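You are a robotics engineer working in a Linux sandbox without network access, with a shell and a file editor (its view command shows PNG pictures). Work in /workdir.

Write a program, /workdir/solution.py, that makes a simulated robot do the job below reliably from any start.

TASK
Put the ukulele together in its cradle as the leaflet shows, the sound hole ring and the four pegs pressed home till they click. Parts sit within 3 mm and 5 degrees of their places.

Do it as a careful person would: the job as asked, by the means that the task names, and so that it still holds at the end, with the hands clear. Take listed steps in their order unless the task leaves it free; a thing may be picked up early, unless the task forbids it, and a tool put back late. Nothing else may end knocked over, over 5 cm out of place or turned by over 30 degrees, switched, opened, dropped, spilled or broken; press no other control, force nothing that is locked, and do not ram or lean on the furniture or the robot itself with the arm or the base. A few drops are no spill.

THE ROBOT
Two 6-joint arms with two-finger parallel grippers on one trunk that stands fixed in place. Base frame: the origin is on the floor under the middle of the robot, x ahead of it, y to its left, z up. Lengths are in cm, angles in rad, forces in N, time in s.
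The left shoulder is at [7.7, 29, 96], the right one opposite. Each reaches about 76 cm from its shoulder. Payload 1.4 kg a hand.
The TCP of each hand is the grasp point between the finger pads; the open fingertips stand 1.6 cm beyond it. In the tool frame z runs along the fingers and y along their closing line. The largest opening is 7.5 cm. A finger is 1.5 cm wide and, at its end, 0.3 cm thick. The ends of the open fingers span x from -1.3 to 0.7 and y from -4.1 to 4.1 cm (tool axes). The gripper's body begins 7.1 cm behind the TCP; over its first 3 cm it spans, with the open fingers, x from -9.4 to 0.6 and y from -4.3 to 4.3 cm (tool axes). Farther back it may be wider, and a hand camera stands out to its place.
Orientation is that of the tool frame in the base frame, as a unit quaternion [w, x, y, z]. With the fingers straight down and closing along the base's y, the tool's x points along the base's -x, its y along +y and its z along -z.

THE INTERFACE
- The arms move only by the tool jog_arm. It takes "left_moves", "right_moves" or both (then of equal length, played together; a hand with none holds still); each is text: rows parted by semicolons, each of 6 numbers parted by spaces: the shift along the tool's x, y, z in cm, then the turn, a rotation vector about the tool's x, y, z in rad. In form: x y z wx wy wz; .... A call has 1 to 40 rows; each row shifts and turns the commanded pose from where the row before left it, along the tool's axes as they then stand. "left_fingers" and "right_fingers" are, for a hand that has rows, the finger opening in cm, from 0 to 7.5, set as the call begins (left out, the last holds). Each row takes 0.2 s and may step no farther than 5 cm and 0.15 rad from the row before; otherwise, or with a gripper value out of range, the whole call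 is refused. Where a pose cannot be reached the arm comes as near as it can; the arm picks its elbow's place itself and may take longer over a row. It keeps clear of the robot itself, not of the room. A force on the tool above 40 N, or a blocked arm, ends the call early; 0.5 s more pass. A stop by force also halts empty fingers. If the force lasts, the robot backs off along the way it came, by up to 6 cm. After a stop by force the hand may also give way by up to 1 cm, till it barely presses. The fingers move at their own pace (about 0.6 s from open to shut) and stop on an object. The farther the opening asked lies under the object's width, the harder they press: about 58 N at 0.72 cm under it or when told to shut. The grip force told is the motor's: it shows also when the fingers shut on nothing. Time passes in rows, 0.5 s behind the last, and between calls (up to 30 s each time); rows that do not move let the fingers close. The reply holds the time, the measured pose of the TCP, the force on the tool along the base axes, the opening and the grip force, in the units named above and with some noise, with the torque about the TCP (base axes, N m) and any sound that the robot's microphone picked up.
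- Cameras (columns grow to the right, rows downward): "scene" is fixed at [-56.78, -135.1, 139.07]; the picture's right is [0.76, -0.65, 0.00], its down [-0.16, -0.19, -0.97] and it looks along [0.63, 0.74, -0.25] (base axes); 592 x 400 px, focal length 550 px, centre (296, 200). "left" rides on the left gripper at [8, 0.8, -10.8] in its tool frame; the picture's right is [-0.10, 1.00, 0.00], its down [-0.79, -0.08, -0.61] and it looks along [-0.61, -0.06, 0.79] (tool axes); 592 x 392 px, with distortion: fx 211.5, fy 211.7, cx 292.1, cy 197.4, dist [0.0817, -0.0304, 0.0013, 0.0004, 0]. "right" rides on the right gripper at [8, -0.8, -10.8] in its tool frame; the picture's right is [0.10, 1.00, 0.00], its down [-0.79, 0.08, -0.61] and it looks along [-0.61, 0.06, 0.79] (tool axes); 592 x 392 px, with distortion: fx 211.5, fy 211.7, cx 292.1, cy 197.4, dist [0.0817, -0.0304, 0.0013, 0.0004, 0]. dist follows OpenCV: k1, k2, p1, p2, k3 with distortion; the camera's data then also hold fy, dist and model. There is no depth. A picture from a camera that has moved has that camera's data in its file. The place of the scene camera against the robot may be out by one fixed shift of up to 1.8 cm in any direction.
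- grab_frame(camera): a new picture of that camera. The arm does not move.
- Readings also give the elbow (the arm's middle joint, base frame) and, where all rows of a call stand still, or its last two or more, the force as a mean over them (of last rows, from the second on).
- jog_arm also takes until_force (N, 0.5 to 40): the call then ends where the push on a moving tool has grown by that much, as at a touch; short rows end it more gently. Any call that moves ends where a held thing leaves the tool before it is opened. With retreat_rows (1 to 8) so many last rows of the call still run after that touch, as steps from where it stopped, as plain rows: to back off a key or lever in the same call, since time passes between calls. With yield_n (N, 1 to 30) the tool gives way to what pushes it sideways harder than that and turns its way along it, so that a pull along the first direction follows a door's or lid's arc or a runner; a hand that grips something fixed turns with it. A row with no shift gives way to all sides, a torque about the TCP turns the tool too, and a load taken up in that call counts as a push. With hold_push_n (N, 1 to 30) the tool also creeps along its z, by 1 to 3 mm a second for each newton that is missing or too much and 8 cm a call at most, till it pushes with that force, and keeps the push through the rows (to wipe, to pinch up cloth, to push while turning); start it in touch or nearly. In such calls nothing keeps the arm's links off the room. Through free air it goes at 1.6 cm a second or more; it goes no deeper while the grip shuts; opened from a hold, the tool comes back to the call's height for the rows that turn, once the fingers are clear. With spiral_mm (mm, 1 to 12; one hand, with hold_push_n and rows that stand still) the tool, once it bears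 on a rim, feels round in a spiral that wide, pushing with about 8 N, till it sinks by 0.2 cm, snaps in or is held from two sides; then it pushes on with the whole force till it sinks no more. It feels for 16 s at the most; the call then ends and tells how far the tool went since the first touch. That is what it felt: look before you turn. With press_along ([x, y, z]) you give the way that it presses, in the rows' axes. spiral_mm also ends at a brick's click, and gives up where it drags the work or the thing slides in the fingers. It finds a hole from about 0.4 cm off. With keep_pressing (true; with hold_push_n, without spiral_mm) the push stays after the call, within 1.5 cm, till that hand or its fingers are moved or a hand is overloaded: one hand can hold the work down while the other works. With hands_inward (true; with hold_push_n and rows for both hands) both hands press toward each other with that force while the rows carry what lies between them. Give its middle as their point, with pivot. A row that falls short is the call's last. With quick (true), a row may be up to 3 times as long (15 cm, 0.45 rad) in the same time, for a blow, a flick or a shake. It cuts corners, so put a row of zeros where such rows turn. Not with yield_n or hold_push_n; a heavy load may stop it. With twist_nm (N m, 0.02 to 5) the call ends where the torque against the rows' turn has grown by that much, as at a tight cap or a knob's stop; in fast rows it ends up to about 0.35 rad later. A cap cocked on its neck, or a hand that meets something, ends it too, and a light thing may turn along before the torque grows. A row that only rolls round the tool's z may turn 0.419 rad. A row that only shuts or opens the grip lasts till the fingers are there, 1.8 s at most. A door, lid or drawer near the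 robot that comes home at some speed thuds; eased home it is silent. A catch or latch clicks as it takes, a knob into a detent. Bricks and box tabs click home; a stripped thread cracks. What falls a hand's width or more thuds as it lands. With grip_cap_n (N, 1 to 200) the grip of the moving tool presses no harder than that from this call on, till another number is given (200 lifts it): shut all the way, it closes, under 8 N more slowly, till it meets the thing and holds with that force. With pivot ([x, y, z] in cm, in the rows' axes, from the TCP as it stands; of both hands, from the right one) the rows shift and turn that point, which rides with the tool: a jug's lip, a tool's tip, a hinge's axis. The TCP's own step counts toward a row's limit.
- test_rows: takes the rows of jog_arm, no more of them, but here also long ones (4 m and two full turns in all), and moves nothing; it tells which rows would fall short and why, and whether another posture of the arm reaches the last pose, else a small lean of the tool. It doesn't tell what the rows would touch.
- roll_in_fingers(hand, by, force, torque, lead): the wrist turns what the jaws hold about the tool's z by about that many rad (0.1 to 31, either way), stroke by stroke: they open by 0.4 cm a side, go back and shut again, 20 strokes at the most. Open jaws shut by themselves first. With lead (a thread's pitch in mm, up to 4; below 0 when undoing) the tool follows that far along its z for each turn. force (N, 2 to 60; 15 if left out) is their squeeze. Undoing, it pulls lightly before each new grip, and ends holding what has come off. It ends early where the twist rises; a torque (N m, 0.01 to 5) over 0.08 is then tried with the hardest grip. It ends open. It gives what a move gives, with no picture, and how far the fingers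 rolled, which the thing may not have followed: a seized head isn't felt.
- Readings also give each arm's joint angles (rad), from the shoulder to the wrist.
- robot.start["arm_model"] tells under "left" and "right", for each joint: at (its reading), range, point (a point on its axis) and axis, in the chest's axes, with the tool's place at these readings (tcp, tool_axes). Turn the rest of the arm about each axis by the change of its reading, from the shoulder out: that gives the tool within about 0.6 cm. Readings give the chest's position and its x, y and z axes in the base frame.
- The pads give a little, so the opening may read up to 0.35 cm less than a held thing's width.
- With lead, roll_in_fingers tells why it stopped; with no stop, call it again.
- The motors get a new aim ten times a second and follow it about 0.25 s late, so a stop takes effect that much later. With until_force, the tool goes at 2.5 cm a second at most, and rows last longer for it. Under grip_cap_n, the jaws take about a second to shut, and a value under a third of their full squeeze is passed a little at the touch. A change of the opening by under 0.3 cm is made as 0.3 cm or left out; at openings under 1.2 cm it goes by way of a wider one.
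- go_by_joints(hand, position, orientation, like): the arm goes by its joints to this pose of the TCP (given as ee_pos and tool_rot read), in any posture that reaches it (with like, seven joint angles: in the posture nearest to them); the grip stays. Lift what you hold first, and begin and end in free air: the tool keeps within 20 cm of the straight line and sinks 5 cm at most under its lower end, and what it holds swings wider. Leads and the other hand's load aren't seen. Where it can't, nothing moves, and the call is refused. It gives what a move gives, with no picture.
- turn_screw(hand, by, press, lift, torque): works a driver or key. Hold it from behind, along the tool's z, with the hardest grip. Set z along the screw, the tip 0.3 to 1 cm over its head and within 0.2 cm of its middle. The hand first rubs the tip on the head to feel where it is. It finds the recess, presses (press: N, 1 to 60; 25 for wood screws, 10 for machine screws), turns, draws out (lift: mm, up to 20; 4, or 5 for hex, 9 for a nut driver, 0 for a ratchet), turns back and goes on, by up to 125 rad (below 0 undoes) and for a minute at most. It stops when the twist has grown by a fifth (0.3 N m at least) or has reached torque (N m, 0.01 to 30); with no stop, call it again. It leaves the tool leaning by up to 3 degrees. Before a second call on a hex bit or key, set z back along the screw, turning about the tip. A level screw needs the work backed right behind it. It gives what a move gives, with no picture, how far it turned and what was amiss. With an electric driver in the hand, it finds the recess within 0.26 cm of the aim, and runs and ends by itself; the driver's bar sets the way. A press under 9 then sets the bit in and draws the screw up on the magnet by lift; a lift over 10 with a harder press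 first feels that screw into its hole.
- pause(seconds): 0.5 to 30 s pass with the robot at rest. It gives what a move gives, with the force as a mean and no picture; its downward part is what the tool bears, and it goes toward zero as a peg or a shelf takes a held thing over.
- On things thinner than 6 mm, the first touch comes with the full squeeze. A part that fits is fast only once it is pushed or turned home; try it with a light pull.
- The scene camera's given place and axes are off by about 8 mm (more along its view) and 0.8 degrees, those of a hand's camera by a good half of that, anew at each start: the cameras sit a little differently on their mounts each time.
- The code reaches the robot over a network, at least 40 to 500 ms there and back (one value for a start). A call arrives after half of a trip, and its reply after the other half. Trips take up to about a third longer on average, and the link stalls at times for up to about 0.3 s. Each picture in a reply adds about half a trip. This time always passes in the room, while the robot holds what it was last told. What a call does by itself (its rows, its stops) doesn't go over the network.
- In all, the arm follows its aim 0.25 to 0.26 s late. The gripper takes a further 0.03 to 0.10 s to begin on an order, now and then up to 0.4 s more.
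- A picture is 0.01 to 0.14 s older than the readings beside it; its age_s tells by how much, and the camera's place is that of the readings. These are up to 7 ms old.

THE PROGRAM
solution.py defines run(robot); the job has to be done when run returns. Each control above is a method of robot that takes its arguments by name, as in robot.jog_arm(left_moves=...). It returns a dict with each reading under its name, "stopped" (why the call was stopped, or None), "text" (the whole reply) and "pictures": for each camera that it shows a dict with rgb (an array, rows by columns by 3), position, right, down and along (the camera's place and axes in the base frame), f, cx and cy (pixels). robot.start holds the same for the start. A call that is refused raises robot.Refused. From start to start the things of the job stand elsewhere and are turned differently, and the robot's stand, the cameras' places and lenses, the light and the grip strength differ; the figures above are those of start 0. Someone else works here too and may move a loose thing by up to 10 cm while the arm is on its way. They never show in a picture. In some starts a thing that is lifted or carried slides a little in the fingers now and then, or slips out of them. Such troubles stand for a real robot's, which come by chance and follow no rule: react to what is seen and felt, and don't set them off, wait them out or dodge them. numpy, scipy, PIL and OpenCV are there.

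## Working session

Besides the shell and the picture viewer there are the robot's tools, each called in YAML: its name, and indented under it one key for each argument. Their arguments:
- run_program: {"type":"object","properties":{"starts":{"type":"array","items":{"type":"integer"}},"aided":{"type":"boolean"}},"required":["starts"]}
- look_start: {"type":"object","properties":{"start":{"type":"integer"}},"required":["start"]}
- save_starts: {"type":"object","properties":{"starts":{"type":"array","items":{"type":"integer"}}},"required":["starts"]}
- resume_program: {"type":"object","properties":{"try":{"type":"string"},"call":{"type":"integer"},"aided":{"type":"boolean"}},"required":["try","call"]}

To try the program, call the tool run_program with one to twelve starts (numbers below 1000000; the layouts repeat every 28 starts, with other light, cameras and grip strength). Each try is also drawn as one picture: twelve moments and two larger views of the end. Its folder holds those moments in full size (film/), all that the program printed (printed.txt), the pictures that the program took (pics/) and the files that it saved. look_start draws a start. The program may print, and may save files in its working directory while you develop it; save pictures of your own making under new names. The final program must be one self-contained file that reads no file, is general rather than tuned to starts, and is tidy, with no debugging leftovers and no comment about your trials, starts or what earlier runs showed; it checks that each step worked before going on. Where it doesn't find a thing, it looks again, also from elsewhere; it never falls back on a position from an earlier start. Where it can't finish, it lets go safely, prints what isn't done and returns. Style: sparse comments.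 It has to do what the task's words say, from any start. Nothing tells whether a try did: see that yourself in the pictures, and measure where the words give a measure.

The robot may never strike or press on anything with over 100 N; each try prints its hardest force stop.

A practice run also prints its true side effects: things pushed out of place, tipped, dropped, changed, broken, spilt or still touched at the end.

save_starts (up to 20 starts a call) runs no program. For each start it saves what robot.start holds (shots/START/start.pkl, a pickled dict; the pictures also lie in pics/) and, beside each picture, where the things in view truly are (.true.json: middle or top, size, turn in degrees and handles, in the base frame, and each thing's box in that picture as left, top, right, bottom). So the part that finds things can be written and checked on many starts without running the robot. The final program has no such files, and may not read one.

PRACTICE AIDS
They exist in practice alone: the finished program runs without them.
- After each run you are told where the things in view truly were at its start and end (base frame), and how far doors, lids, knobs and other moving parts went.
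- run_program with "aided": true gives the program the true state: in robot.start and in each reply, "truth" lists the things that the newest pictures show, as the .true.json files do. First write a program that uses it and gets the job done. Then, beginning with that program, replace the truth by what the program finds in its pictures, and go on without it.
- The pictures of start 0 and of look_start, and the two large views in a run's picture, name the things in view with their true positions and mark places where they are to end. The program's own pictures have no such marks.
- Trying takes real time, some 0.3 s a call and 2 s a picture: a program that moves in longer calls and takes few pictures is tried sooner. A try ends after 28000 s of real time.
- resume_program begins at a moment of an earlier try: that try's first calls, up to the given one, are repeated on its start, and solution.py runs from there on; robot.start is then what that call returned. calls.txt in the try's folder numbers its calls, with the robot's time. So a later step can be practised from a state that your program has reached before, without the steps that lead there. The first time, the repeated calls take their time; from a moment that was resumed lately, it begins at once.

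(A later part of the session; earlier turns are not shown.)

```bash
cd /workdir/dev; cat src/a_base.py src/b_shapes.py src/c_vision.py
```

```text
"""Assembles the ukulele kit.

Lengths are in cm. The world frame is the work board's: its origin lies on the board under the
middle of the body, x points away from the robot, y to the body's tail, z up.
"""
import collections
import copy
import itertools

import cv2
import numpy as np
from scipy.spatial import ConvexHull, cKDTree
from scipy.spatial.transform import Rotation

DEG = np.pi / 180
X, Y, Z = np.eye(3)


def rot(vector):
    return Rotation.from_rotvec(vector).as_matrix()


def rotvec(matrix):
    return Rotation.from_matrix(matrix).as_rotvec()


def pose(place=(0, 0, 0), turn=None):
    T = np.eye(4)
    T[:3, 3] = place
    if turn is not None:
        T[:3, :3] = turn
    return T


def inv(T):
    return pose(-T[:3, :3].T @ T[:3, 3], T[:3, :3].T)


def step(d):
    return pose(d[:3], rot(d[3:]))


def gap(A, B):
    """The shift and turn, in A's axes, that lead from pose A to pose B."""
    D = inv(A) @ B
    return np.r_[D[:3, 3], rotvec(D[:3, :3])]


def apply(T, points):
    return np.asarray(points, float) @ T[:3, :3].T + T[:3, 3]


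def backed(T, distance):
    return T @ pose(-distance * Z)


def moved(T, by):
    return pose(by) @ T


def turned_about(point, turn):
    return pose(point, turn) @ pose(np.negative(point))


def norm(vectors):
    return np.linalg.norm(vectors, axis=-1)


def unit(vectors):
    return vectors / (norm(vectors)[..., None] + 1e-12)


def spread(shift, turn):
    """Covariance of a pose from deviations in cm and degrees."""
    return np.diag(np.r_[np.broadcast_to(shift, 3), np.broadcast_to(turn, 3) * DEG] ** 2)


LOG = open('log.txt', 'w') if __name__ != 'S' else None #DEV
def log(*a): #DEV
    if LOG: print(*[np.array2string(np.asarray(x), precision=2, suppress_small=True, max_line_width=200, floatmode='fixed') if isinstance(x, (float, np.ndarray, np.floating)) else x for x in a], file=LOG, flush=True) #DEV
# ---------------------------------------------------------------- shapes

FELT, WOOD, ROSE, BONE, BLACK, MAPLE, CREAM, TABLE, BRASS, HAND, DARK, ROOM = range(12)
COLOURS = np.array([(77, 100, 118), (163, 93, 52), (76, 52, 42), (195, 190, 175), (38, 38, 40),
                    (157, 127, 82), (186, 166, 131), (134, 103, 77), (155, 140, 52), (58, 56, 53),
                    (36, 16, 5), (150, 140, 115)], float)


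def area_vector(loop):
    return np.cross(loop, np.roll(loop, -1, -2)).sum(-2) / 2


def level(outline, z):
    return np.c_[outline, np.full(len(outline), z)]


def circle(radius, x=0., y=0., n=12):
    a = (np.arange(n) + .5) * 2 * np.pi / n
    return np.c_[np.cos(a), np.sin(a)] * radius * (1 + 3.3 / n ** 2) + (x, y)


def rectangle(x0, x1, y0, y1):
    return np.array([(x0, y0), (x1, y0), (x1, y1), (x0, y1)], float)


def mirrored(half):
    half = np.array(half, float)
    return np.r_[half, half[::-1] * (-1, 1)]


def rounded(line):
    pairs = np.stack([.75 * line[:-1] + .25 * line[1:], .25 * line[:-1] + .75 * line[1:]], 1)
    return np.r_[line[:1], pairs.reshape(-1, 2)[1:-1], line[-1:]]


class Shape:
    """A solid as flat faces, with the edges between them."""

    def __init__(self):
        self.faces, self.edges, self.bold = [], [], None

    def loft(self, rings, material, bore=None):
        rings = np.array(rings, float)
        axis = unit(area_vector(rings[0]))
        if axis @ (rings[-1] - rings[0]).sum(0) < 0:
            rings, axis = rings[:, ::-1], -axis
        walls = [rings]
        if bore is not None:
            bore = np.array(bore, float)
            walls.append(bore[:, ::-1] if area_vector(bore[0]) @ axis > 0 else bore)
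        self.faces.append(([w[0][::-1] for w in walls], -axis, material))
        self.faces.append(([w[-1] for w in walls], axis, material))
        for w in walls:
            ahead = np.roll(w, -1, 1)
            quads = np.stack([w[:-1], ahead[:-1], ahead[1:], w[1:]], 2)
            normals = unit(area_vector(quads))
            self.faces += [([q], n, material) for q, n in zip(quads.reshape(-1, 4, 3), normals.reshape(-1, 3))]
            cap = np.broadcast_to(axis, normals[:1].shape)
            around = np.stack([w, ahead, np.r_[-cap, normals], np.r_[normals, cap]], 2)
            along = np.stack([w[:-1], w[1:], np.roll(normals, 1, 1), normals], 2)
            self.edges += [around.reshape(-1, 4, 3), along.reshape(-1, 4, 3)]
        return self

    def prism(self, outline, z0, z1, material, bore=None):
        bore = None if bore is None else [level(bore, z0), level(bore, z1)]
        return self.loft([level(outline, z0), level(outline, z1)], material, bore)

    def box(self, x0, x1, y0, y1, z0, z1, material):
        return self.prism(rectangle(x0, x1, y0, y1), z0, z1, material)

    def pin(self, x, y, z):
        return self.loft([level(circle(r, x, y, 8), z + h) for r, h in ((v(0.22), 0), (v(0.21), v(0.36)), (v(0.16), v(0.52)))], BONE)

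    def mark(self, loop, normal, material, hole=None):
        loops = [l if (area_vector(l) @ normal > 0) == (k == 0) else l[::-1]
                 for k, l in enumerate([loop] if hole is None else [loop, hole])]
        loops = [l + .004 * normal for l in loops]
        self.faces.append((loops, normal, material))
        for l in loops:
            self.edges.append(np.stack([l, np.roll(l, -1, 0), 0 * l + normal, 0 * l - normal], 1))
        return self

    def done(self):
        fans = [[(f[0][0], a, b) for l in f for a, b in zip(l, np.roll(l, -1, 0))][1:] if len(f) > 1 else
                [(f[0][0], a, b) for a, b in zip(f[0][1:-1], f[0][2:])] for f, _, _ in self.faces]
        self.triangles = np.array([t for fan in fans for t in fan])
        self.counts = np.array([len(fan) for fan in fans])
        self.centres = np.array([f[0].mean(0) for f, _, _ in self.faces])
        self.normals = np.array([n for _, n, _ in self.faces])
        self.materials = np.array([m for _, _, m in self.faces])
        self.edges = np.concatenate(self.edges)
        self.sharp = (self.edges[:, 2] * self.edges[:, 3]).sum(1) < .65
        self.low, self.high = self.edges[:, :2].min((0, 1)), self.edges[:, :2].max((0, 1))
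        self.points = np.concatenate([np.linspace(a, b, 1 + int(norm(b - a)), endpoint=False) for a, b in self.edges[:, :2]])
        self.points = self.points[np.unique(np.round(self.points / .4), axis=0, return_index=True)[1]]
        return self

    def cast(self, origin, rays):
        """Depth and face number where rays from one point first meet the solid."""
        depth, face = np.full(len(rays), np.inf), np.zeros(len(rays), int)
        ends = (np.array([self.low - .01, self.high + .01]) - origin)[:, None] / (rays + 1e-12)
        near = np.flatnonzero(ends.max(0).min(1) > np.maximum(ends.min(0).max(1), 0))
        height = ((self.centres - origin) * self.normals).sum(1)
        front = np.flatnonzero(height < 0)
        if len(near) and len(front):
            corners = self.triangles[np.repeat(height < 0, self.counts)] - origin
            sides = np.cross(corners, np.roll(corners, -1, 1))
            volume = (sides[:, 0] * corners[:, 2]).sum(1)
            sign = np.where(abs(volume) > 1e-9, np.sign(volume), 0)
            sides, d = (sides * sign[:, None, None]).astype(np.float32), rays[near].T.astype(np.float32)
            inside = (sides[:, 0] @ d >= 0) & (sides[:, 1] @ d >= 0) & (sides[:, 2] @ d >= 0)
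            starts = np.cumsum(self.counts[front]) - self.counts[front]
            f, r = np.nonzero(np.add.reduceat(inside * sign.astype(np.int8)[:, None], starts, dtype=np.int8))
            f, r = front[f], near[r]
            t = abs(height[f] / ((self.normals[f] * rays[r]).sum(1) - 1e-12))
            order = np.argsort(-t)
            depth[r[order]], face[r[order]] = t[order], f[order]
        return depth, face


TOP = 5.6
TABLE_Z = -.9
SOUND_HOLE_Y = v(-3.54)
BRIDGE_PIN = (v(2.8), v(5.14))
NECK_PINS = (v(-3.31), v(-14.93))
NECK_DEPTH = v(4.15)
GROOVE = (v(-17.87), v(-18.47))
HEAD_HALF = 2.3
PEG_HOLES = v(-21.18) + v(-2.09) * np.arange(4)
PEG_HOLE_Z = v(-0.92)
BUTTON_TO_SLOT = 4.03
PEG_RESTS = -6.7 + 4.2 * np.arange(4)


def board_shape():
    s = Shape().box(-22.5, 9.5, -54, 26, TABLE_Z, 0, TABLE).done()
    s.materials[1] = FELT
    return s


def table_shape():
    return Shape().box(-29, 50, -90, 60, TABLE_Z - 3, TABLE_Z, TABLE).done()


def body_shape():
    side = rounded(np.array([
        (.5, v(11.84)), (2, v(11.74)), (3.6, v(11.41)), (5, v(10.77)), (v(6.34), 9.8), (v(7.35), 8.4), (v(7.82), 6.8),
        (v(7.98), 5.2), (v(7.63), 3.5), (v(7.05), 1.8), (v(6.25), 0), (v(5.39), -1.4), (v(5.1), -2.7), (v(5.49), -4.2),
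        (v(5.79), -6), (v(6.13), -7.8), (v(5.81), -9.2), (v(5.2), -10.4), (4.1, v(-11.36)), (2.8, v(-11.9)), (2, -12)]))
    s = Shape().prism(mirrored(side), 0, TOP - NECK_DEPTH, WOOD)
    s.prism(mirrored(np.r_[side, [(v(0.79), -12), (v(1.19), v(-10.41))]]), TOP - NECK_DEPTH, TOP, WOOD)
    s.mark(level(circle(v(2.12), 0, SOUND_HOLE_Y, 24), TOP), Z, DARK)
    return s.pin(BRIDGE_PIN[0], BRIDGE_PIN[1], TOP).pin(-BRIDGE_PIN[0], BRIDGE_PIN[1], TOP).done()


def cradle_shape():
    s, height, radius = Shape(), v(2.12), v(0.73)
    for x, y in ((v(6.21), v(-2.2)), (v(5.64), v(-11.33)), (v(6.91), v(10.54))):
        s.prism(circle(radius, x, y), 0, height, MAPLE).prism(circle(radius, -x, y), 0, height, MAPLE)
    return s.done()


def crutch_shape(x, y0, y1, outer, inner, seat, top):
    outline = mirrored([(outer, 0), (outer, top), (inner, top), (inner, seat)]) + (x, 0)
    return Shape().loft([level(outline, y)[:, [0, 2, 1]] for y in (y0, y1)], MAPLE).done()


def peg_rests_shape():
    s, fork = Shape(), mirrored([(v(0.78), 0), (v(0.8), v(1.72)), (v(0.42), v(1.73)), (.3, 1.3)])
    y0, y1, half, y2, y3, top = v(-45.2), v(-46.04), v(0.38), v(-49.93), v(-51.31), v(1.25)
    for x in PEG_RESTS:
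        s.loft([level(fork + (x, 0), y)[:, [0, 2, 1]] for y in (y0, y1)], MAPLE)
        s.box(x - half, x + half, y3, y2, 0, top, MAPLE)
    return s.done()


def holder_shape(x, length):
    return Shape().box(x - length, x + length, 19.7, 21.3, 0, v(1.06), MAPLE).done()


def rails_shape():
    return Shape().box(-19.8, -16.2, 19, 20, 0, .8, MAPLE).box(-19.8, -16.2, 4, 5, 0, .8, MAPLE).done()


def neck_shape():
    """Origin: the middle of the shoulder's top edge."""
    def section(y, half, side, depth, foot, top=0.):
        return level(mirrored([(half, top), (half, -side), (.8 * half + .2 * foot, -.4 * side - .6 * depth), (foot, -depth)]), y)[:, [0, 2, 1]]

    wide, narrow, thick, floor = v(2.2), v(1.81), v(1.82), v(-0.32)
    half = lambda y: wide + (narrow - wide) * y / GROOVE[0]
    s = Shape().loft([section(0, wide, v(0.87), NECK_DEPTH, v(0.65)), section(-1.5, half(-1.5), v(0.56), NECK_DEPTH, v(0.9)),
                      section(-3.2, half(-3.2), v(0.66), v(1.53), v(0.9)), section(-5, half(-5), v(0.48), v(1.28), v(1)),
                      section(GROOVE[0], narrow, v(0.28), v(1.57), v(0.57))], WOOD)
    s.prism(mirrored([(v(1.15), 1.5), (v(0.77), 0)]), -NECK_DEPTH, 0, WOOD)
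    s.box(-narrow, narrow, GROOVE[1], GROOVE[0], -thick, floor, WOOD)
    head = mirrored([(narrow, GROOVE[1]), (HEAD_HALF, v(-19.85)), (HEAD_HALF, v(-28.94)), (v(0.74), -30)])
    half_slot, y0, y1 = v(1.19), v(-20.19), v(-28.37)
    s.prism(head, -thick, 0, WOOD, mirrored([(half_slot - .25, y0), (half_slot, y0 - .25), (half_slot, y1 + .25), (half_slot - .25, y1)]))
    for k, y in enumerate(PEG_HOLES):
        side = 1 if k % 2 else -1
        bushing, bore = (level(circle(r, y, PEG_HOLE_Z), side * HEAD_HALF)[:, [2, 0, 1]] for r in (v(0.58), v(0.36)))
        s.mark(bushing, side * X, BRASS, bore).mark(bore, side * X, DARK)
    return s.pin(0, NECK_PINS[0], 0).pin(0, NECK_PINS[1], 0).done()


def fretboard_shape():
    """Origin: on the underside, over the neck's origin."""
    end, top = v(-17.91), v(0.52)
    s = Shape().prism(mirrored([(v(2.26), end + 21), (v(1.78), end)]), 0, top, ROSE)
    for y in NECK_PINS:
        s.mark(level(circle(v(0.22), 0, y), top), Z, DARK)
    s.bold, half = sum(map(len, s.edges)), .07
    for y in v(-17.92) + v(34.57) * (1 - 2 ** (-np.arange(1, 16) / 12)):
        s.mark(level(rectangle(-1.75, 1.75, y - half, y + half), top + .04), Z, BONE)
    return s.done()


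def strip_shape(length, thickness, material):
    return Shape().box(-length / 2, length / 2, -thickness / 2, thickness / 2, 0, 1.1, material).done()


def ring_shape():
    """Origin: the middle of the flange's underside."""
    top, foot, inner = v(0.32), v(-0.78), circle(v(1.77), n=28)
    outside = [level(circle(r, n=28), z) for r, z in ((2.08, foot), (2.08, 0), (2.8, 0), (2.8, top))]
    s = Shape().loft(outside, BONE, [level(inner, foot), level(inner, top)])
    return s.mark(level(circle(v(2.37), n=28), top), Z, BLACK, level(circle(v(2.19), n=28), top)).done()


def bridge_shape():
    """Origin: on the underside, between the pin holes."""
    top, y0, y1 = v(0.8), v(-1.1), v(1.07)
    s = Shape().prism(mirrored([(3.25, y0), (3.4, y0 + .15), (3.4, y1 - .15), (3.25, y1)]), 0, top, ROSE)
    s.box(-v(2.22), v(2.14), v(0.3), v(1.03), top, v(0.91), CREAM)
    s.mark(level(rectangle(-v(2.25), v(2.23), v(-0.69), v(-0.33)), top), Z, DARK)
    for x in (-BRIDGE_PIN[0], BRIDGE_PIN[0]):
        s.mark(level(circle(v(0.22), x, 0), top), Z, DARK)
    return s.done()


def peg_shape():
    """Origin: the tip; the peg points along x."""
    turned = ((0, v(0.2)), (v(-0.27), v(0.29)), (v(-4.35), v(0.34)), (v(-4.38), v(0.53)), (v(-4.67), v(0.52)), (-5.1, v(0.41)))
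    s = Shape().loft([level(circle(r), x)[:, [2, 0, 1]] for x, r in turned], BLACK)
    button = mirrored([(v(0.43), v(-5.12)), (.95, v(-5.69)), (.95, v(-6.88)), (v(0.45), -7.3)])[:, ::-1]
    return s.prism(button, -v(0.31), v(0.32), BONE).done()


def finger_shape(side):
    """In the tool's axes, with the pad at y = 0."""
    cuts = ((v(1.49), v(0.62), v(-0.58), v(-0.01), v(0.26)), (v(-1.13), v(0.61), v(-2.84), v(0.05), v(0.73)), (-5.5, .6, v(-6.25), v(0.38), v(2.56)))
    return Shape().loft([level(rectangle(back, front, side * pad, side * thick), z) for z, front, back, pad, thick in cuts], HAND).done()


def palm_shape():
    s = Shape().box(-9.4, .9, -6.5, 6.5, -10, -6.25, HAND)
    return s.prism(circle(3.2, -4.4), -20, -10, HAND).done()


FIXTURES = dict(
    table=table_shape(), board=board_shape(), cradle=cradle_shape(),
    neck_rest=crutch_shape(0, v(-25.96), v(-28.05), v(2.93), v(2.41), v(3.79), v(4.92)),
    neck_stand=crutch_shape(-16.5, v(-31.99), v(-34.03), v(2.98), v(2.49), v(2.37), v(3.52)),
    peg_rests=peg_rests_shape(), nut_holder=holder_shape(-3.5, v(2.31)), saddle_holder=holder_shape(4, v(2.69)),
    rails=rails_shape())
SHAPES = dict(body=body_shape(), neck=neck_shape(), fretboard=fretboard_shape(), nut=strip_shape(3.6, v(0.51), BLACK),
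              ring=ring_shape(), bridge=bridge_shape(), saddle=strip_shape(4.4, v(0.3), BONE), peg=peg_shape())
FINGERS = {side: finger_shape(side) for side in (-1, 1)}
PALM = palm_shape()
# ---------------------------------------------------------------- seeing

def tones(rgb):
    r, g, b = np.moveaxis(np.maximum(rgb, 0) + 6, -1, 0)
    return np.stack([np.log(r + g + b), (r - b) / (r + b), (r - g) / (r + g)], -1)


def unlikeness(rgb):
    """For each material, how little each pixel looks like it."""
    rgb = cv2.GaussianBlur(rgb, (0, 0), .6)
    blue = rgb[(tones(rgb)[..., 1] < -.08) & (rgb.sum(2) > 120)]
    gain = COLOURS[FELT] / np.median(blue, 0) if len(blue) > 3000 else 1
    seen, known = tones(rgb * gain).astype(np.float32), tones(.9 * COLOURS).astype(np.float32)
    width = np.float32([.3, .06, .035]) + np.float32([0, .25, .25]) * abs(known)
    width[FELT, 0], width[WOOD, 0], width[BONE, 0] = .5, .45, .2
    return np.array([np.minimum((((seen - k) / w) ** 2).sum(2), 9) for k, w in zip(known, width)])


class Thing:
    """A shape at a pose in the world or, while it rides with a hand, in that hand's tool frame."""

    def __init__(self, name, shape, T=None, riding=False, mute=False):
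        self.name, self.shape, self.riding, self.mute = name, shape, riding, mute
        self.T = np.eye(4) if T is None else T
        self.cov, self.riders = None, []

    def move_to(self, T):
        for rider in self.riders:
            rider.move_to(T @ inv(self.T) @ rider.T)
        self.T = T

    def group(self):
        return [self] + [thing for rider in self.riders for thing in rider.group()]


def hand_things(opening, riding=True):
    fingers = [Thing('finger', FINGERS[s], pose(s * opening / 2 * Y), riding, mute=riding) for s in (-1, 1)]
    return fingers + [Thing('palm', PALM, None, riding, mute=True)]


class View:
    """A picture, with the pose of the tool in the world and of the camera on the tool."""

    def __init__(self, picture, T, mount):
        self.rgb = picture['rgb'].astype(np.float32)
        self.f = np.array([picture['f'], picture.get('fy', picture['f'])])
        self.centre = np.array([picture['cx'], picture['cy']])
        self.dist = picture.get('dist', np.zeros(5))
        self.T, self.mount, self.cov, self.cost = T, mount, None, unlikeness(self.rgb)

    def move_to(self, T):
        self.T = T

    def frame(self, thing):
        """From the thing's axes to the camera's."""
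        return inv(self.mount if thing.riding else self.T @ self.mount) @ thing.T

    def range_of(self, thing):
        """Distance to the nearest point of a thing that is in the picture."""
        p = apply(self.frame(thing), thing.shape.points)
        return norm(p[(p[:, 2] > 1) & self.within(p[:, :2] / np.maximum(p[:, 2:], 1))]).min(initial=999)

    def pixels(self, u):
        k1, k2, p1, p2, k3 = self.dist
        x, y = u[..., 0], u[..., 1]
        r = np.minimum(x * x + y * y, 3.2)
        bent = np.stack([x * k + 2 * p1 * x * y + p2 * (r + 2 * x * x), y * k + p1 * (r + 2 * y * y) + 2 * p2 * x * y], -1)
        return bent * self.f + self.centre

    def within(self, u, margin=3):
        p = self.pixels(u)
        return ((p > margin) & (p < np.array(self.rgb.shape[1::-1]) - 1 - margin)).all(-1)

    def colours(self, u):
        return cv2.remap(self.rgb, self.pixels(u).astype(np.float32), None, cv2.INTER_CUBIC, borderMode=cv2.BORDER_REPLICATE)

    def cast(self, things, u):
        """Depth, thing number, material and expected colour along rays of the camera."""
        rays = np.c_[u, np.ones(len(u))]
        depth, owner = np.full(len(u), np.inf), np.full(len(u), -1)
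        material, upward = np.full(len(u), ROOM), np.ones(len(u))
        up = (self.T @ self.mount)[2, :3]
        for k, thing in enumerate(things):
            F = self.frame(thing)
            d, face = thing.shape.cast(inv(F)[:3, 3], rays @ F[:3, :3])
            hit = d < depth
            depth[hit], owner[hit], material[hit] = d[hit], k, thing.shape.materials[face[hit]]
            upward[hit] = thing.shape.normals[face[hit]] @ F[:3, :3].T @ up
        return depth, owner, material, COLOURS[material] * (.56 + .44 * np.maximum(upward, -.3))[:, None]

    def outline(self, things, spacing=3., only=None, fine=True):
        """Points on the edges that should show, with the step in colour expected across each."""
        found = []
        for k, thing in enumerate(things):
            if thing.mute or (only is not None and thing not in only):
                continue
            F, edges = self.frame(thing), thing.shape.edges
            facing = (edges[:, 2:] * (inv(F)[:3, 3] - edges[:, :1])).sum(2) > 0
            index = np.flatnonzero(np.where(thing.shape.sharp, facing.any(1), facing[:, 0] != facing[:, 1])[:None if fine else thing.shape.bold])
            a, b = apply(F, edges[index, 0]), apply(F, edges[index, 1])
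            pieces = np.ceil(norm(b - a) / 2).astype(int)
            e = np.repeat(np.arange(len(a)), pieces)
            start = (np.arange(len(e)) - np.repeat(np.cumsum(pieces) - pieces, pieces)) / pieces[e]
            p = a[e] + start[:, None] * (b - a)[e]
            q = p + (b - a)[e] / pieces[e, None]
            length = norm(p[:, :2] / np.maximum(p[:, 2:], 1) - q[:, :2] / np.maximum(q[:, 2:], 1)) * self.f[0]
            length *= (np.minimum(p[:, 2], q[:, 2]) > 2) & (norm(p[:, :2] + q[:, :2]) < 1.9 * (p[:, 2] + q[:, 2]))
            total = np.r_[0, np.cumsum(length)]
            at = np.arange(spacing / 2, total[-1], spacing * (2 if norm(thing.shape.high - thing.shape.low) > 60 else 1))
            i = np.searchsorted(total, at) - 1
            share = start[i] + (at - total[i]) / length[i] / pieces[e[i]]
            e = e[i]
            found.append(np.c_[np.full(len(e), k), index[e], share, a[e] + share[:, None] * (b - a)[e], (b - a)[e]])
        found = np.concatenate(found) if found else np.zeros((0, 9))
        found = found[self.within(found[:, 3:5] / found[:, 5:6])]
        owner, point, along = found[:, 0].astype(int), found[:, 3:6], found[:, 6:]
        u = point[:, :2] / point[:, 2:]
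        across = unit((along[:, :2] - u * along[:, 2:])[:, ::-1] * (1, -1))
        offset = across * .15 / self.f[0]
        depth, hit, material, colour = (v.reshape(2, len(u), *v.shape[1:]) for v in self.cast(things, np.r_[u - offset, u + offset]))
        change, ahead = colour[1] - colour[0], point[:, 2] - depth
        keep = (ahead.max(0) < .02 * point[:, 2]) & ((hit == owner) & (ahead > -.04 * point[:, 2])).any(0) & (norm(change) > 24)
        trust = np.where(material[0] == material[1], .4, 1.) * np.where((material == ROOM).any(0), .4, 1.)
        return dict(owner=owner[keep], edge=found[keep, 1].astype(int), share=found[keep, 2], point=point[keep], u=u[keep],
                    across=across[keep], change=change[keep], trust=trust[keep])

    def profiles(self, line, reach):
        """How well the picture shows the expected step, at half pixels across each edge point."""
        s = np.arange(-reach - 1, reach + 1.25, .5)
        u = line['u'][:, None] + s[:, None] * line['across'][:, None] / self.f[0]
        side = line['across'][:, None, ::-1] * (1, -1) * .8 / self.f[0]
        colour = (self.colours(u - side) + self.colours(u) + self.colours(u + side)) / 3
        slope = (colour[:, 4:] - colour[:, :-4]) / 2
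        size = norm(line['change'])[:, None]
        alike = np.maximum((slope * line['change'][:, None]).sum(2) / size, 0)
        return s[2:-2], alike / size * 6 * (alike / (norm(slope) + 1e-6)) ** 2 * self.within(u[:, 2:-2], 1)

    def matches(self, line, reach):
        """Offsets and strengths of the likeliest places of each edge point."""
        s, response = self.profiles(line, reach)
        before, here, after = response[:, :-2], response[:, 1:-1], response[:, 2:]
        peak = (here > before) & (here >= after) & (here > .15)
        place = s[1:-1] + .25 * (before - after) / np.minimum(before - 2 * here + after, -1e-6)
        best = np.argsort(-here * peak, 1)[:, :4]
        strength = np.minimum(np.take_along_axis(here * peak, best, 1), 1.2) ** 1.5
        return np.where(strength > 0, np.take_along_axis(place, best, 1), 0), strength

    def slopes(self, things, line, point, free):
        """Pixels across each edge point for a unit of each free pose's shift and turn."""
        u = point[:, :2] / point[:, 2:]
        g = np.c_[line['across'], -(line['across'] * u).sum(1)] * self.f[0] / point[:, 2:]
        riding = np.array([t.riding for t in things])[line['owner']]
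        blocks = []
        for body in free:
            F = inv(self.mount) if body is self else self.frame(body)
            local = g @ F[:3, :3]
            acts = -1. * ~riding if body is self else np.array([t in body.group() for t in things])[line['owner']]
            blocks.append(np.c_[local, np.cross(apply(inv(F), point), local)] * acts[:, None])
        return np.concatenate(blocks, 1)

    def fit(self, things, free, reaches=(6, 3), only=None, spacing=3.):
        """Moves the free poses (things, and the view itself) till the edges lie on the picture's.

        Returns for each thing the share of its edge points that the picture bears out, and their number.
        """
        prior = [body.T for body in free]
        firmness = np.zeros((6 * len(free), 6 * len(free)))
        for k, body in enumerate(free):
            firmness[6 * k:6 * k + 6, 6 * k:6 * k + 6] = np.linalg.inv(body.cov)
        for reach in reaches:
            line = self.outline(things, spacing * (1.6 if reach > 8 else 1), only, reach < 4)
            if len(line['u']) < 6:
                return {thing: (0., 0) for thing in things}
            place, strength = self.matches(line, reach)
            J = self.slopes(things, line, line['point'], free)
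            off = np.concatenate([gap(T, body.T) for T, body in zip(prior, free)])
            d = np.zeros(len(off))
            for width in np.r_[np.geomspace(reach / 2, max(reach / 8, .7), 6), max(reach / 8, .7)]:
                rest = place - (J @ d)[:, None]
                w = strength * np.exp(-.5 * (rest / width) ** 2)
                w *= line['trust'][:, None] / (w.sum(1, keepdims=True) + .25) / (1 + width ** 2 / 2)
                H = (J.T * w.sum(1)) @ J + firmness
                d = np.linalg.solve(H, J.T @ (w * place).sum(1) - firmness @ off)
            for k, body in enumerate(free):
                body.move_to(body.T @ step(d[6 * k:6 * k + 6]))
        cov = np.linalg.inv(H)
        for k, body in enumerate(free):
            body.cov = cov[6 * k:6 * k + 6, 6 * k:6 * k + 6]
        met = ((abs(place - (J @ d)[:, None]) < 1.2) & (strength > .12)).any(1) * line['trust']
        count = np.bincount(line['owner'], line['trust'], len(things))
        share = np.bincount(line['owner'], met, len(things)) / np.maximum(count, 1e-6)
        return dict(zip(things, zip(share, count)))
```

```bash
cd /workdir/dev; cat src/d_arm.py src/e_find.py
```

```text
# ---------------------------------------------------------------- arms

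LINKS, ELBOW_SET, TOOL = np.array([26.39, 25.22, 7.38]), .2407, np.array([4.4, 0, 16.63])
LIMITS = np.array([(-2.583, 1.17), (-1.535, 2.059), (ELBOW_SET, 3.054), (-1.535, 1.535), (.035, 3.106), (-2.059, 2.059)])
STIFFNESS = np.array([8000, 8000, 8000, 1000, 1000, 1000])  # N cm per rad
FRICTION = np.array([5.5, 12, 4.5, 4, 4.5, 5]) / 1000  # rad by which a joint trails its command
PLAY = np.array([1.2, 1.5, 2, 4.5, 4.5, 3]) / 1000
SWIVEL, BACKLASH = np.eye(6)[0], .0027
SIDES = dict(left=1, right=-1)


class Trouble(Exception):
    """A step went wrong; the job looks anew and tries again."""


def shoulder(side):
    return np.array([6, 30 * side, 95.98])


def forward(side, q):
    swivel, pitch = rot(-side * q[0] * Z), np.cumsum(q[1:4]) - (0, ELBOW_SET, 0)
    wrist = shoulder(side) + swivel @ (2 + LINKS @ np.sin(pitch), 0, LINKS @ np.cos(pitch))
    R = swivel @ rot(pitch[2] * Y) @ rot(-side * (q[4] - np.pi / 2) * X) @ rot(-side * q[5] * Z)
    return pose(wrist + R @ TOOL, R)


def backward(side, T):
    """Joint angles for one or many tool poses; the elbow is straight where a pose is too far."""
    R = T[..., :3, :3]
    x, y, z = np.moveaxis(T[..., :3, 3] - R @ TOOL - shoulder(side), -1, 0)
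    swivel = np.arctan2(y, x)
    c, s = np.cos(swivel)[..., None], np.sin(swivel)[..., None]
    out, across = c * R[..., 0, :] + s * R[..., 1, :], c * R[..., 1, :] - s * R[..., 0, :]
    pitch = (np.arctan2(out[..., 2], R[..., 2, 2]) + np.pi / 2) % (2 * np.pi) - np.pi / 2
    r, z = np.hypot(x, y) - 2 - LINKS[2] * np.sin(pitch), z - LINKS[2] * np.cos(pitch)
    a, b = LINKS[:2]
    bend = np.arccos(np.clip((r * r + z * z - a * a - b * b) / (2 * a * b), -1, 1))
    lift = np.arctan2(r, z) - np.arctan2(b * np.sin(bend), a + b * np.cos(bend))
    return np.stack([-side * swivel, lift, bend + ELBOW_SET, pitch - lift - bend - ELBOW_SET,
                     np.pi / 2 + side * np.arcsin(np.clip(across[..., 2], -1, 1)),
                     -side * np.arctan2(across[..., 0], across[..., 1])], -1)


def leeway(q):
    """How far, in rad, the nearest joint is from its limit; the elbow has to stay a little bent."""
    return np.minimum(q - LIMITS[:, 0] - (0, 0, .2, 0, 0, 0), LIMITS[:, 1] - q).min(-1)


def jacobian(function, x):
    T = function(x)
    return np.array([gap(T, function(x + 1e-5 * e)) for e in np.eye(len(x))]).T / 1e-5


def leaning(heading, lean):
    """The tool's turn with the camera behind the fingers, which lean forward from straight down."""
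    return rot(heading * Z) @ rot(-lean * Y) @ np.diag([-1., 1, -1])


def camera_pose(picture):
    axes = Rotation.from_matrix(np.array([picture['right'], picture['down'], picture['along']]).T)
    return pose(picture['position'], axes.as_matrix())


def eased(count):
    return (1 - np.cos(np.arange(1, count + 1) * np.pi / count)) / 2


class Arm:
    """One arm. Its true pose is the read one plus errors that are learnt from every picture:
    the base's place, joint offsets, the tool's seat, the swivel's backlash and the joints' momentary play.

    `aim` holds the joint angles that the present command would give in free air;
    `exit`, while the hand is at work, the shift that takes it clear.
    """

    def __init__(self, robot, name):
        self.robot, self.name, self.side = robot, name, SIDES[name]
        self.errors = np.r_[-59, -13, -74.9, np.zeros(19)]
        self.cov = np.diag(np.r_[10, 10, .6, .02, .02, .02, .07, .05, .05, [.1] * 3, [.008] * 3, .001, PLAY] ** 2)
        self.swivel = self.slack = 0
        self.read(robot.start)
        self.aim, self.lead, self.held, self.heard = self.q, np.zeros(6), None, ''
        self.exit, self.mismatches, self.partner = None, 0, None
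        self.mount = inv(forward(self.side, self.q - BACKLASH * self.slack * SWIVEL)) @ camera_pose(robot.start['pictures'][name])

    def read(self, reply):
        self.opening = reply[self.name + '_opening']
        q = np.delete(reply[self.name + '_joint angles'], 2)
        J = jacobian(lambda q: pose(forward(self.side, q)[:3, 3]), q)[:3]
        q += J.T @ np.linalg.solve(J @ J.T + 200 * np.eye(3), reply[self.name + '_ee_pos'] - forward(self.side, q)[:3, 3])
        self.slack = np.clip(self.slack - (q[0] - self.swivel) / max(BACKLASH + self.errors[15], .0005), -1, 1)
        self.swivel, self.q = q[0], q + BACKLASH * self.slack * SWIVEL

    def offsets(self, errors):
        return errors[3:9] + errors[15] * self.slack * SWIVEL + errors[16:]

    def pose_at(self, q, errors=None):
        e = self.errors if errors is None else errors
        return moved(forward(self.side, q + self.offsets(e)) @ step(e[9:15]), e[:3])

    @property
    def T(self):
        return self.pose_at(self.q)

    def joints(self, T):
        T = T @ inv(step(self.errors[9:15]))
        T[..., :3, 3] -= self.errors[:3]
        q = backward(self.side, T)
        return np.where(q[..., 2:3] > ELBOW_SET, q - self.offsets(self.errors), q)

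    def doubt(self):
        H = jacobian(lambda e: self.pose_at(self.q, e), self.errors)
        return H, H @ self.cov @ H.T

    def learn(self, T, cov):
        self.errors[16:] = 0
        H, before = self.doubt()
        before = before + spread(.003, .01)
        for _ in range(4):
            self.errors = self.errors + self.cov @ H.T @ np.linalg.solve(before, gap(self.T, T))
        after = self.cov - self.cov @ H.T @ np.linalg.solve(before + cov + spread(.05, .1), H @ self.cov)
        self.cov[:16, :16] = after[:16, :16]

    def rebased(self, M):
        """The errors for a world frame whose points are M times the present ones."""
        errors, place = self.errors.copy(), shoulder(self.side) + self.errors[:3]
        errors[:3] += apply(M, place) - place
        errors[3] -= self.side * rotvec(M[:3, :3])[2]
        return errors

    def unlearn(self):
        self.cov[:4, :4] += np.diag([1.2, 1.2, .1, .025]) ** 2

    def steps(self, a, b):
        """Tool poses from joint angles a to b, each within one row of the last."""
        d = gap(forward(self.side, a), forward(self.side, b))
        if norm(d[:3]) < 4.5 and norm(d[3:]) < .14:
            return [forward(self.side, b)]
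        return self.steps(a, (a + b) / 2) + self.steps((a + b) / 2, b)

    def send(self, commands, opening, rest):
        commands = np.clip(commands, LIMITS[:, 0] + .005, LIMITS[:, 1] - .005)
        poses = [forward(self.side, commands[0])] + [T for a, b in zip(commands, commands[1:]) for T in self.steps(a, b)]
        rows = [gap(A, B) for A, B in zip(poses, poses[1:])] + [np.zeros(6)] * rest
        fingers = {} if opening is None else {self.name + '_fingers': float(np.clip(opening, 0, 7.5))}
        for k in range(0, len(rows), 40):
            text = ';'.join(' '.join('%.5f' % n for n in row) for row in rows[k:k + 40])
            reply = self.robot.jog_arm(**{self.name + '_moves': text}, **fingers)
            self.read(reply)
            self.heard += reply['text'].lower()
            [log('    !', l) for l in reply['text'].split('\n') if not l.strip().startswith(('left_', 'right_', 'time_s', 'chest', 'left joints allow', 'right joints allow', 'stops so far', 'head pan', 'truth'))] #DEV
            if reply['stopped'] or 'as far as the arm can' in reply['text']:
                for arm in (self, self.partner) if reply['stopped'] else (self,):
                    arm.read(reply)
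                    arm.aim, arm.lead = arm.q, np.zeros(6)
                if "robot's body" in reply['text']:
                    self.exit = np.array([4, 2 * self.side, 1.])
                raise Trouble('the %s arm was stopped: %s' % (self.name, reply['stopped'] or 'out of reach'))

    def drive(self, path, opening=None, rest=1, loaded=False):
        """Follows joint angles, leading each joint by its friction."""
        start, commands = self.q, [self.aim + self.lead]
        for q in path:
            self.lead = np.clip(self.lead + 3 * (q - self.aim), -FRICTION, FRICTION)
            self.aim = q
            commands.append(q + self.lead)
        self.send(commands, opening, rest)
        if not loaded:
            moved = ((self.q - start) * np.sign(self.lead) > .002) & (abs(self.lead) > .9 * FRICTION)
            self.lead = np.where(moved, self.lead, np.clip(self.lead + self.aim - self.q, -FRICTION, FRICTION))
            self.aim = self.q

    def swing(self, q, opening=None):
        d = gap(self.T, self.pose_at(q))
        count = 2 + int(max(norm(d[:3]) / 2.5, norm(d[3:]) / .085, abs(q - self.q).max() / .085))
        self.drive(self.aim + eased(count)[:, None] * (q - self.aim), opening, rest=2)

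    def line(self, T, pace=1., opening=None, loaded=False):
        start = self.pose_at(self.aim)
        d = gap(start, T)
        count = 1 + int(max(norm(d[:3]) / pace, norm(d[3:]) / (.05 * pace)))
        path = self.joints(np.array([start @ step(share * d) for share in eased(count)]))
        if leeway(path[-1]) < -.15:
            raise Trouble('a pose is out of reach of the %s arm' % self.name)
        self.drive(path, opening, loaded=loaded)

    def retreat(self, T, pace=1., opening=None):
        """Goes to a pose, or as much nearer to the shoulder as the reach demands."""
        inward = unit((shoulder(self.side) + self.errors[:3] - T[:3, 3]) * (1, 1, 0))
        options = np.array([moved(T, d * inward) for d in (0, .5, 1, 1.5, 2, 3, 4)])
        self.line(options[np.minimum(leeway(self.joints(options)), -.1).argmax()], pace, opening)

    def follow(self, poses, opening=None, rest=1):
        """Moves as from the first pose through the others, and keeps whatever load the tool bears."""
        q = self.joints(np.array(poses))
        self.drive(self.aim + q[1:] - q[0], opening, rest, loaded=True)

    def miss(self, T, points, way):
        """How far points of the tool are from where pose T wants them; less counts along the way."""
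        off = apply(self.T, points) - apply(T, points)
        return max(norm(off - .7 * np.outer(off @ way, way)).max(), 4 * norm(gap(T, self.T)[3:]))

    def settle(self, T, points, way, tolerance, tries=8):
        for k in range(tries):
            log('  settle', k, self.miss(T, points, way)) #DEV
            if self.miss(T, points, way) < tolerance * (1 + k / tries):
                return
            self.line(T)

    def grip(self, opening):
        self.drive([], opening, rest=2, loaded=True)

    def short_of(self, T, points, way):
        return np.mean((apply(T, points) - apply(self.T, points)) @ way)

    def advance(self, T, points, way, beyond=0., stride=.25, patience=.9, most=9.):
        """Goes along the way to pose T in small steps, steering sideways.

        Ends `beyond` past T, or where the tool has stood still while its command went on by `patience`, or trails
        it by `most`. Returns whether the tool was held back.
        """
        mark = commanded = self.short_of(T, points, way)
        stalled = 0
        while True:
            left = self.short_of(T, points, way)
            log('  adv', left, stalled, left - commanded, (apply(self.T, points) - apply(moved(T, -left * way), points)).mean(0), apply(self.T, points).mean(0), gap(T, self.T)[3:] / DEG, truth(self.held)) #DEV
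            if left < mark - .12:
                mark, stalled = left, 0
            held_back = stalled > patience or left - commanded > most
            if left < .04 - beyond or held_back:
                return held_back
            onward = min(stride, max(left + beyond, .15))
            stalled, commanded = stalled + onward, commanded - onward
            here, ahead = self.joints(np.array([moved(T, -d * way) for d in (left, left - onward)]))
            self.drive([self.aim + ahead - here + .8 * (here - self.q)], loaded=True)

    def bend(self, point, way, also=0 * Z):
        """How the soft joints bend under 1 N along the way (and `also`) at a point of the tool, and how far that gives."""
        J = jacobian(lambda q: pose(apply(self.pose_at(q), point)), self.q)[:3]
        return J.T @ (way + also) / STIFFNESS, way @ J @ (J.T @ way / STIFFNESS)

    def sag(self, point, way):
        return np.divide(*self.bend(point, way))

    def bear(self, point, depth):
        """Leaves a point of the tool no load but a downward one, which would sink it so deep in free air."""
        self.drive([self.q + depth * self.sag(point, -Z)], loaded=True)

    def wipe(self, T, point, way, depth, most, steer, until):
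        """Slides a point of the tool along the way to pose T, bearing on whatever is below. Returns whether it was caught."""
        line = lambda left: self.joints(moved(T, -left * way - self.short_of(T, point, Z) * Z))
        left, lag = self.short_of(T, point, way), 0
        offset = self.q - line(left)
        while left > .04 and lag < most and not until():
            offset = offset + steer * (line(left) - self.q)
            self.drive([line(left - .15) + offset + lag * self.sag(point, way) + depth * self.sag(point, -Z)], loaded=True)
            before, left = left, self.short_of(T, point, way)
            lag = max(lag + .15 - before + left, 0)
            log('  wip', left, lag, apply(self.T, point) - apply(moved(T, -left * way), point), apply(self.T, point), gap(T, self.T)[3:] / DEG, truth(self.held)) #DEV
        return lag >= most

    def pushes(self, T, point, way, stride, sway=0., rise=0.):
        """Pushes a point of the tool along the way toward pose T; yields after each step the force and the distance left.

        What the tool falls short of each step turns into force. The soft joints are commanded ahead by what
        that force bends them, so the push stays straight. `sway` rocks the tool about the point when it sticks,
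        and `rise` is the share of the force that is added upward.
        """
        line = lambda left, tilt=0 * Z: moved(T, -left * way) @ turned_about(point, rot(T[:3, :3].T @ tilt))
        left, force = self.short_of(T, point[None], way), 0
        offset, side = self.q - self.joints(line(left)), unit(np.cross(way, (1, 1, 0)))
        while True:
            bend, give = self.bend(point, way, rise * Z)
            tilts = [sway * rot(a * way) @ side for a in np.arange(9) * np.pi / 4 if sway and force > 1] + [0 * Z]
            self.drive(self.joints(np.array([line(left - stride, tilt) for tilt in tilts])) + offset + force * bend, loaded=True)
            before, left = left, self.short_of(T, point[None], way)
            force = max(force + (stride - before + left) / give, 0)
            log('  press', self.name[0], force, left, apply(self.T, point) - apply(line(left), point), T[:3, :3] @ gap(T, self.T)[3:] / DEG, truth(self.held)) #DEV
            yield force, left

    def press(self, T, point, way, limit, beyond=.3, stride=.4, sway=0.):
        """Pushes till the point is `beyond` pose T, meets `limit` N or clicks."""
        self.heard = ''
        for force, left in self.pushes(T, point, way, stride, sway):
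            if force > limit or left < -beyond or self.clicked():
                return

    def clicked(self):
        return 'snap' in self.heard or 'click' in self.heard

    def relax(self):
        while abs(self.aim - self.q).max() > .04:
            self.drive(np.linspace(self.aim, self.q, 4)[1:], loaded=True)
        self.drive([self.q])
TRUTH = {} #DEV
def truth(part): #DEV
    t = sorted([t for t in TRUTH.get('now', []) if part and t['name'].endswith(part.name)], key=lambda t: -t['centre'][2])[:1] + [t for t in TRUTH.get('now', []) if t['name'].endswith(TRUTH.get('also', ('?',)))] #DEV
    return ' '.join('T%s y%s t%s' % (t['centre'], t['yaw'], t['tilt']) for t in t) #DEV
# ---------------------------------------------------------------- finding

def rays_of(view, stride):
    height, width = view.rgb.shape[:2]
    pixels = np.stack(np.meshgrid(np.arange(0, width, stride), np.arange(0, height, stride)), -1).astype(float)
    camera = np.array([[view.f[0], 0, view.centre[0]], [0, view.f[1], view.centre[1]], [0, 0, 1]])
    return cv2.undistortPoints(pixels.reshape(-1, 1, 2), camera, np.array(view.dist, float)).reshape(pixels.shape)


def sampled(view, image, points):
    """The image's values where points in the camera's axes show; zero outside."""
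    u = points[..., :2] / np.maximum(points[..., 2:], .1)
    return cv2.remap(image.astype(np.float32), view.pixels(u).astype(np.float32), None, cv2.INTER_LINEAR)


def align_by_colour(view, hand, seed):
    """Brings a view that is far off near enough for the edges to take over."""
    cost, u = view.cost[:, ::8, ::8], rays_of(view, 8).reshape(-1, 2)
    rays = np.c_[u, np.ones(len(u))].astype(np.float32)
    chosen = np.isinf(view.cast(hand, u)[0]) & (unit(rays) @ (view.T @ view.mount)[2, :3] < -.3) & (cost.min(0) < 8).ravel()
    material, rays = cost.argmin(0).ravel()[chosen], rays[chosen]
    on_felt = np.select([material == FELT, np.isin(material, (WOOD, DARK))], [1, -.05], -.4)
    on_body = np.select([material == FELT, material == WOOD], [-1, .6], 0)
    random, cov = np.random.default_rng(seed), view.cov
    for blur in np.geomspace(2, .3, 12):
        guesses = random.multivariate_normal(np.zeros(6), cov, 500)
        cameras = np.array([view.T @ step(guess) @ view.mount for guess in guesses], np.float32)
        way = np.moveaxis(cameras[:, :3, :3] @ rays.T, 1, 0)
        origin = cameras[:, :3, 3].T[..., None]
        (x, y), top = (origin[:2] + way[:2] * (z - origin[2]) / np.minimum(way[2], -.01) for z in (0, TOP))
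        board = np.minimum(16 - abs(x + 6.5), 40 - abs(y + 14))
        body = np.max([r - np.hypot(p[0], p[1] - middle) for p in ((x, y), top) for middle, r in ((4.6, 7.5), (-6.3, 5.8))], 0)
        score = np.clip(board / blur, -1, 1) @ on_felt + np.clip(body / blur, -1, 1) @ on_body
        best = guesses[np.argsort(-score)[:30]]
        view.T, cov = view.T @ step(best.mean(0)), np.cov(best.T) + .15 * cov


def agreement(result, things):
    count = sum(result[t][1] for t in things)
    return sum(result[t][0] * result[t][1] for t in things) / max(count, 1e-6), count


def unexplained(view, things, thin):
    """For each material, how much each pixel speaks for something of it that is not among the things.

    Thin parts are told by their contrast with the surroundings, which holds in the hand's shadow too.
    """
    u = rays_of(view, 2)
    _, owner, material, _ = view.cast(things, u.reshape(-1, 2))
    full = lambda image: cv2.resize(image.reshape(u.shape[:2]).astype(np.uint8), view.rgb.shape[1::-1], interpolation=cv2.INTER_NEAREST)
    grown = lambda mask, size: cv2.dilate(full(mask), np.ones((size, size), np.uint8)) > 0
    if thin:
        light = np.uint8(np.log(cv2.GaussianBlur(view.rgb.sum(2), (0, 0), .5) + 18) * 38)
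        contrast = (light.astype(np.float32) - cv2.medianBlur(light, 19)) / 38
        bare = ~grown(~np.array([t.name in ('board', 'table', 'body') for t in things] + [False])[owner], 4)
        return {BONE: np.clip(10 * contrast - .5, -2, 4) * bare, BLACK: np.clip(-7 * contrast - .5, -2, 4) * bare}
    known = np.full(view.rgb.shape[:2], 6, np.float32)
    for m in np.unique(material):
        known = np.where(grown(material == m, 3), np.minimum(known, view.cost[m]), known)
    return np.clip(known - view.cost, -3, 4) * ~full(np.isin(material, (HAND, ROOM))).astype(bool)


def template(shape, turn):
    """Points and materials of a lying part's upper faces, and points round it."""
    corners = shape.edges[:, 0] @ turn.T
    low, high = corners.min(0), corners.max(0)
    grid = np.stack(np.meshgrid(*[np.arange(low[k] - 1.25, high[k] + 1.3, .1) for k in (0, 1)]), -1)
    rays = np.c_[grid.reshape(-1, 2), np.full(grid[..., 0].size, -300.)]
    depth, face = shape.cast(300 * turn[2], rays @ turn)
    inside = np.isfinite(depth)
    away = cv2.distanceTransform((~inside).reshape(grid.shape[:2]).astype(np.uint8), cv2.DIST_L2, 3).ravel()
    random = np.random.default_rng(0)
    top, around = (random.choice(np.flatnonzero(m), n) for m, n in ((inside, 110), ((away > 7) & (away < 11), 50)))
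    materials = shape.materials[face[top]]
    return (np.c_[rays[top, :2], 300 * (1 - depth[top]) - low[2]], materials,
            np.c_[rays[around, :2], np.full(50, (high[2] - low[2]) / 2)], np.bincount(materials).argmax(), -low[2])


def kept_out(points, table, margin=0.):
    x, y = np.moveaxis((points - table[:2, 3]) @ table[:2, :2], -1, 0)
    return (x > 17.5) | np.any([(x0 < x) & (x < x1) & (y0 - margin < y) & (y < y1 + margin) for x0, x1, y0, y1, _ in KEEP_OUT], 0)


def candidates(view, evidence, shape, turn, floor, allowed, count):
    """The likeliest poses of a part that lies at some height, turned any way about the vertical."""
    cell, pad = .2, 160
    top, materials, around, main, rise = template(shape, turn)
    plan = np.stack(np.meshgrid(np.arange(-34, 32, cell), np.arange(-64, 42, cell), indexing='ij'), -1)
    to_camera, maps = inv(view.T @ view.mount), {}
    keys = [(m, z, 1) for m, z in zip(materials, np.round(2 * top[:, 2] - .4) / 2)] + [(main, z, -1) for z in around[:, 2]]
    for m, z, sign in set(keys):
        seen = sampled(view, evidence[m], apply(to_camera, np.dstack([plan, np.full(plan.shape[:2], floor + z)])))
        maps[m, z, sign] = np.pad(seen / len(top) if sign > 0 else -.7 * np.maximum(seen, 0) / len(around), pad)
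    size = norm(shape.high - shape.low)
    yaws, stride = np.arange(0, 360, 3 if size > 15 else 10) * DEG, 2 if size > 5 else 1
    score = np.zeros((len(yaws), *plan[::stride, ::stride].shape[:2]), np.float32)
    for total, yaw in zip(score, yaws):
        for key, (i, j) in zip(keys, np.round(np.r_[top, around] @ rot(yaw * Z)[:2].T / cell).astype(int) + pad):
            total += maps[key][i:i + plan.shape[0]:stride, j:j + plan.shape[1]:stride]
    score *= allowed(plan[::stride, ::stride])
    for _ in range(count):
        k, i, j = np.unravel_index(score.argmax(), score.shape)
        if score[k, i, j] < .3:
            return
        yield pose((*plan[stride * i, stride * j], floor + rise), rot(yaws[k] * Z) @ turn)
        score[np.cos(yaws - yaws[k]) > 0, max(i - 5, 0):i + 6, max(j - 5, 0):j + 6] = 0


def presence(view, things, part):
    """About 1 if the picture has the colours of the part and 0 if those behind it; and the share of it in view."""
    corners = apply(view.frame(part), part.shape.edges[:, 0])
    u = np.clip(corners[:, :2] / np.maximum(corners[:, 2:], 1), -1.8, 1.8)
    grid = np.stack(np.meshgrid(*np.linspace(u.min(0) - .035, u.max(0) + .035, 80).T), -1)
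    u, inside = grid.reshape(-1, 2), view.within(grid, 1).ravel()
    front, covered, _, colour = view.cast([part], u)
    back, _, material, behind = view.cast([t for t in things if t is not part], u)
    shown, seen = inside & (front < back + .05) & (covered == 0), view.colours(grid).reshape(-1, 3).clip(0)
    around = inside & (covered < 0) & ~np.isin(material, (HAND, ROOM, DARK))
    if shown.sum() < 5 or around.sum() < 20:
        return 0., 0.
    gain = np.median((seen[around] + 5) / (behind[around] + 5), 0)
    gain = np.sqrt(gain * gain.mean())
    wanted, found = (np.log((c + 25) / (behind[shown] + 25)) for c in (colour[shown], seen[shown] / gain))
    return (wanted * found).sum() / ((wanted ** 2).sum() + .01), shown.sum() / (covered == 0).sum()
```

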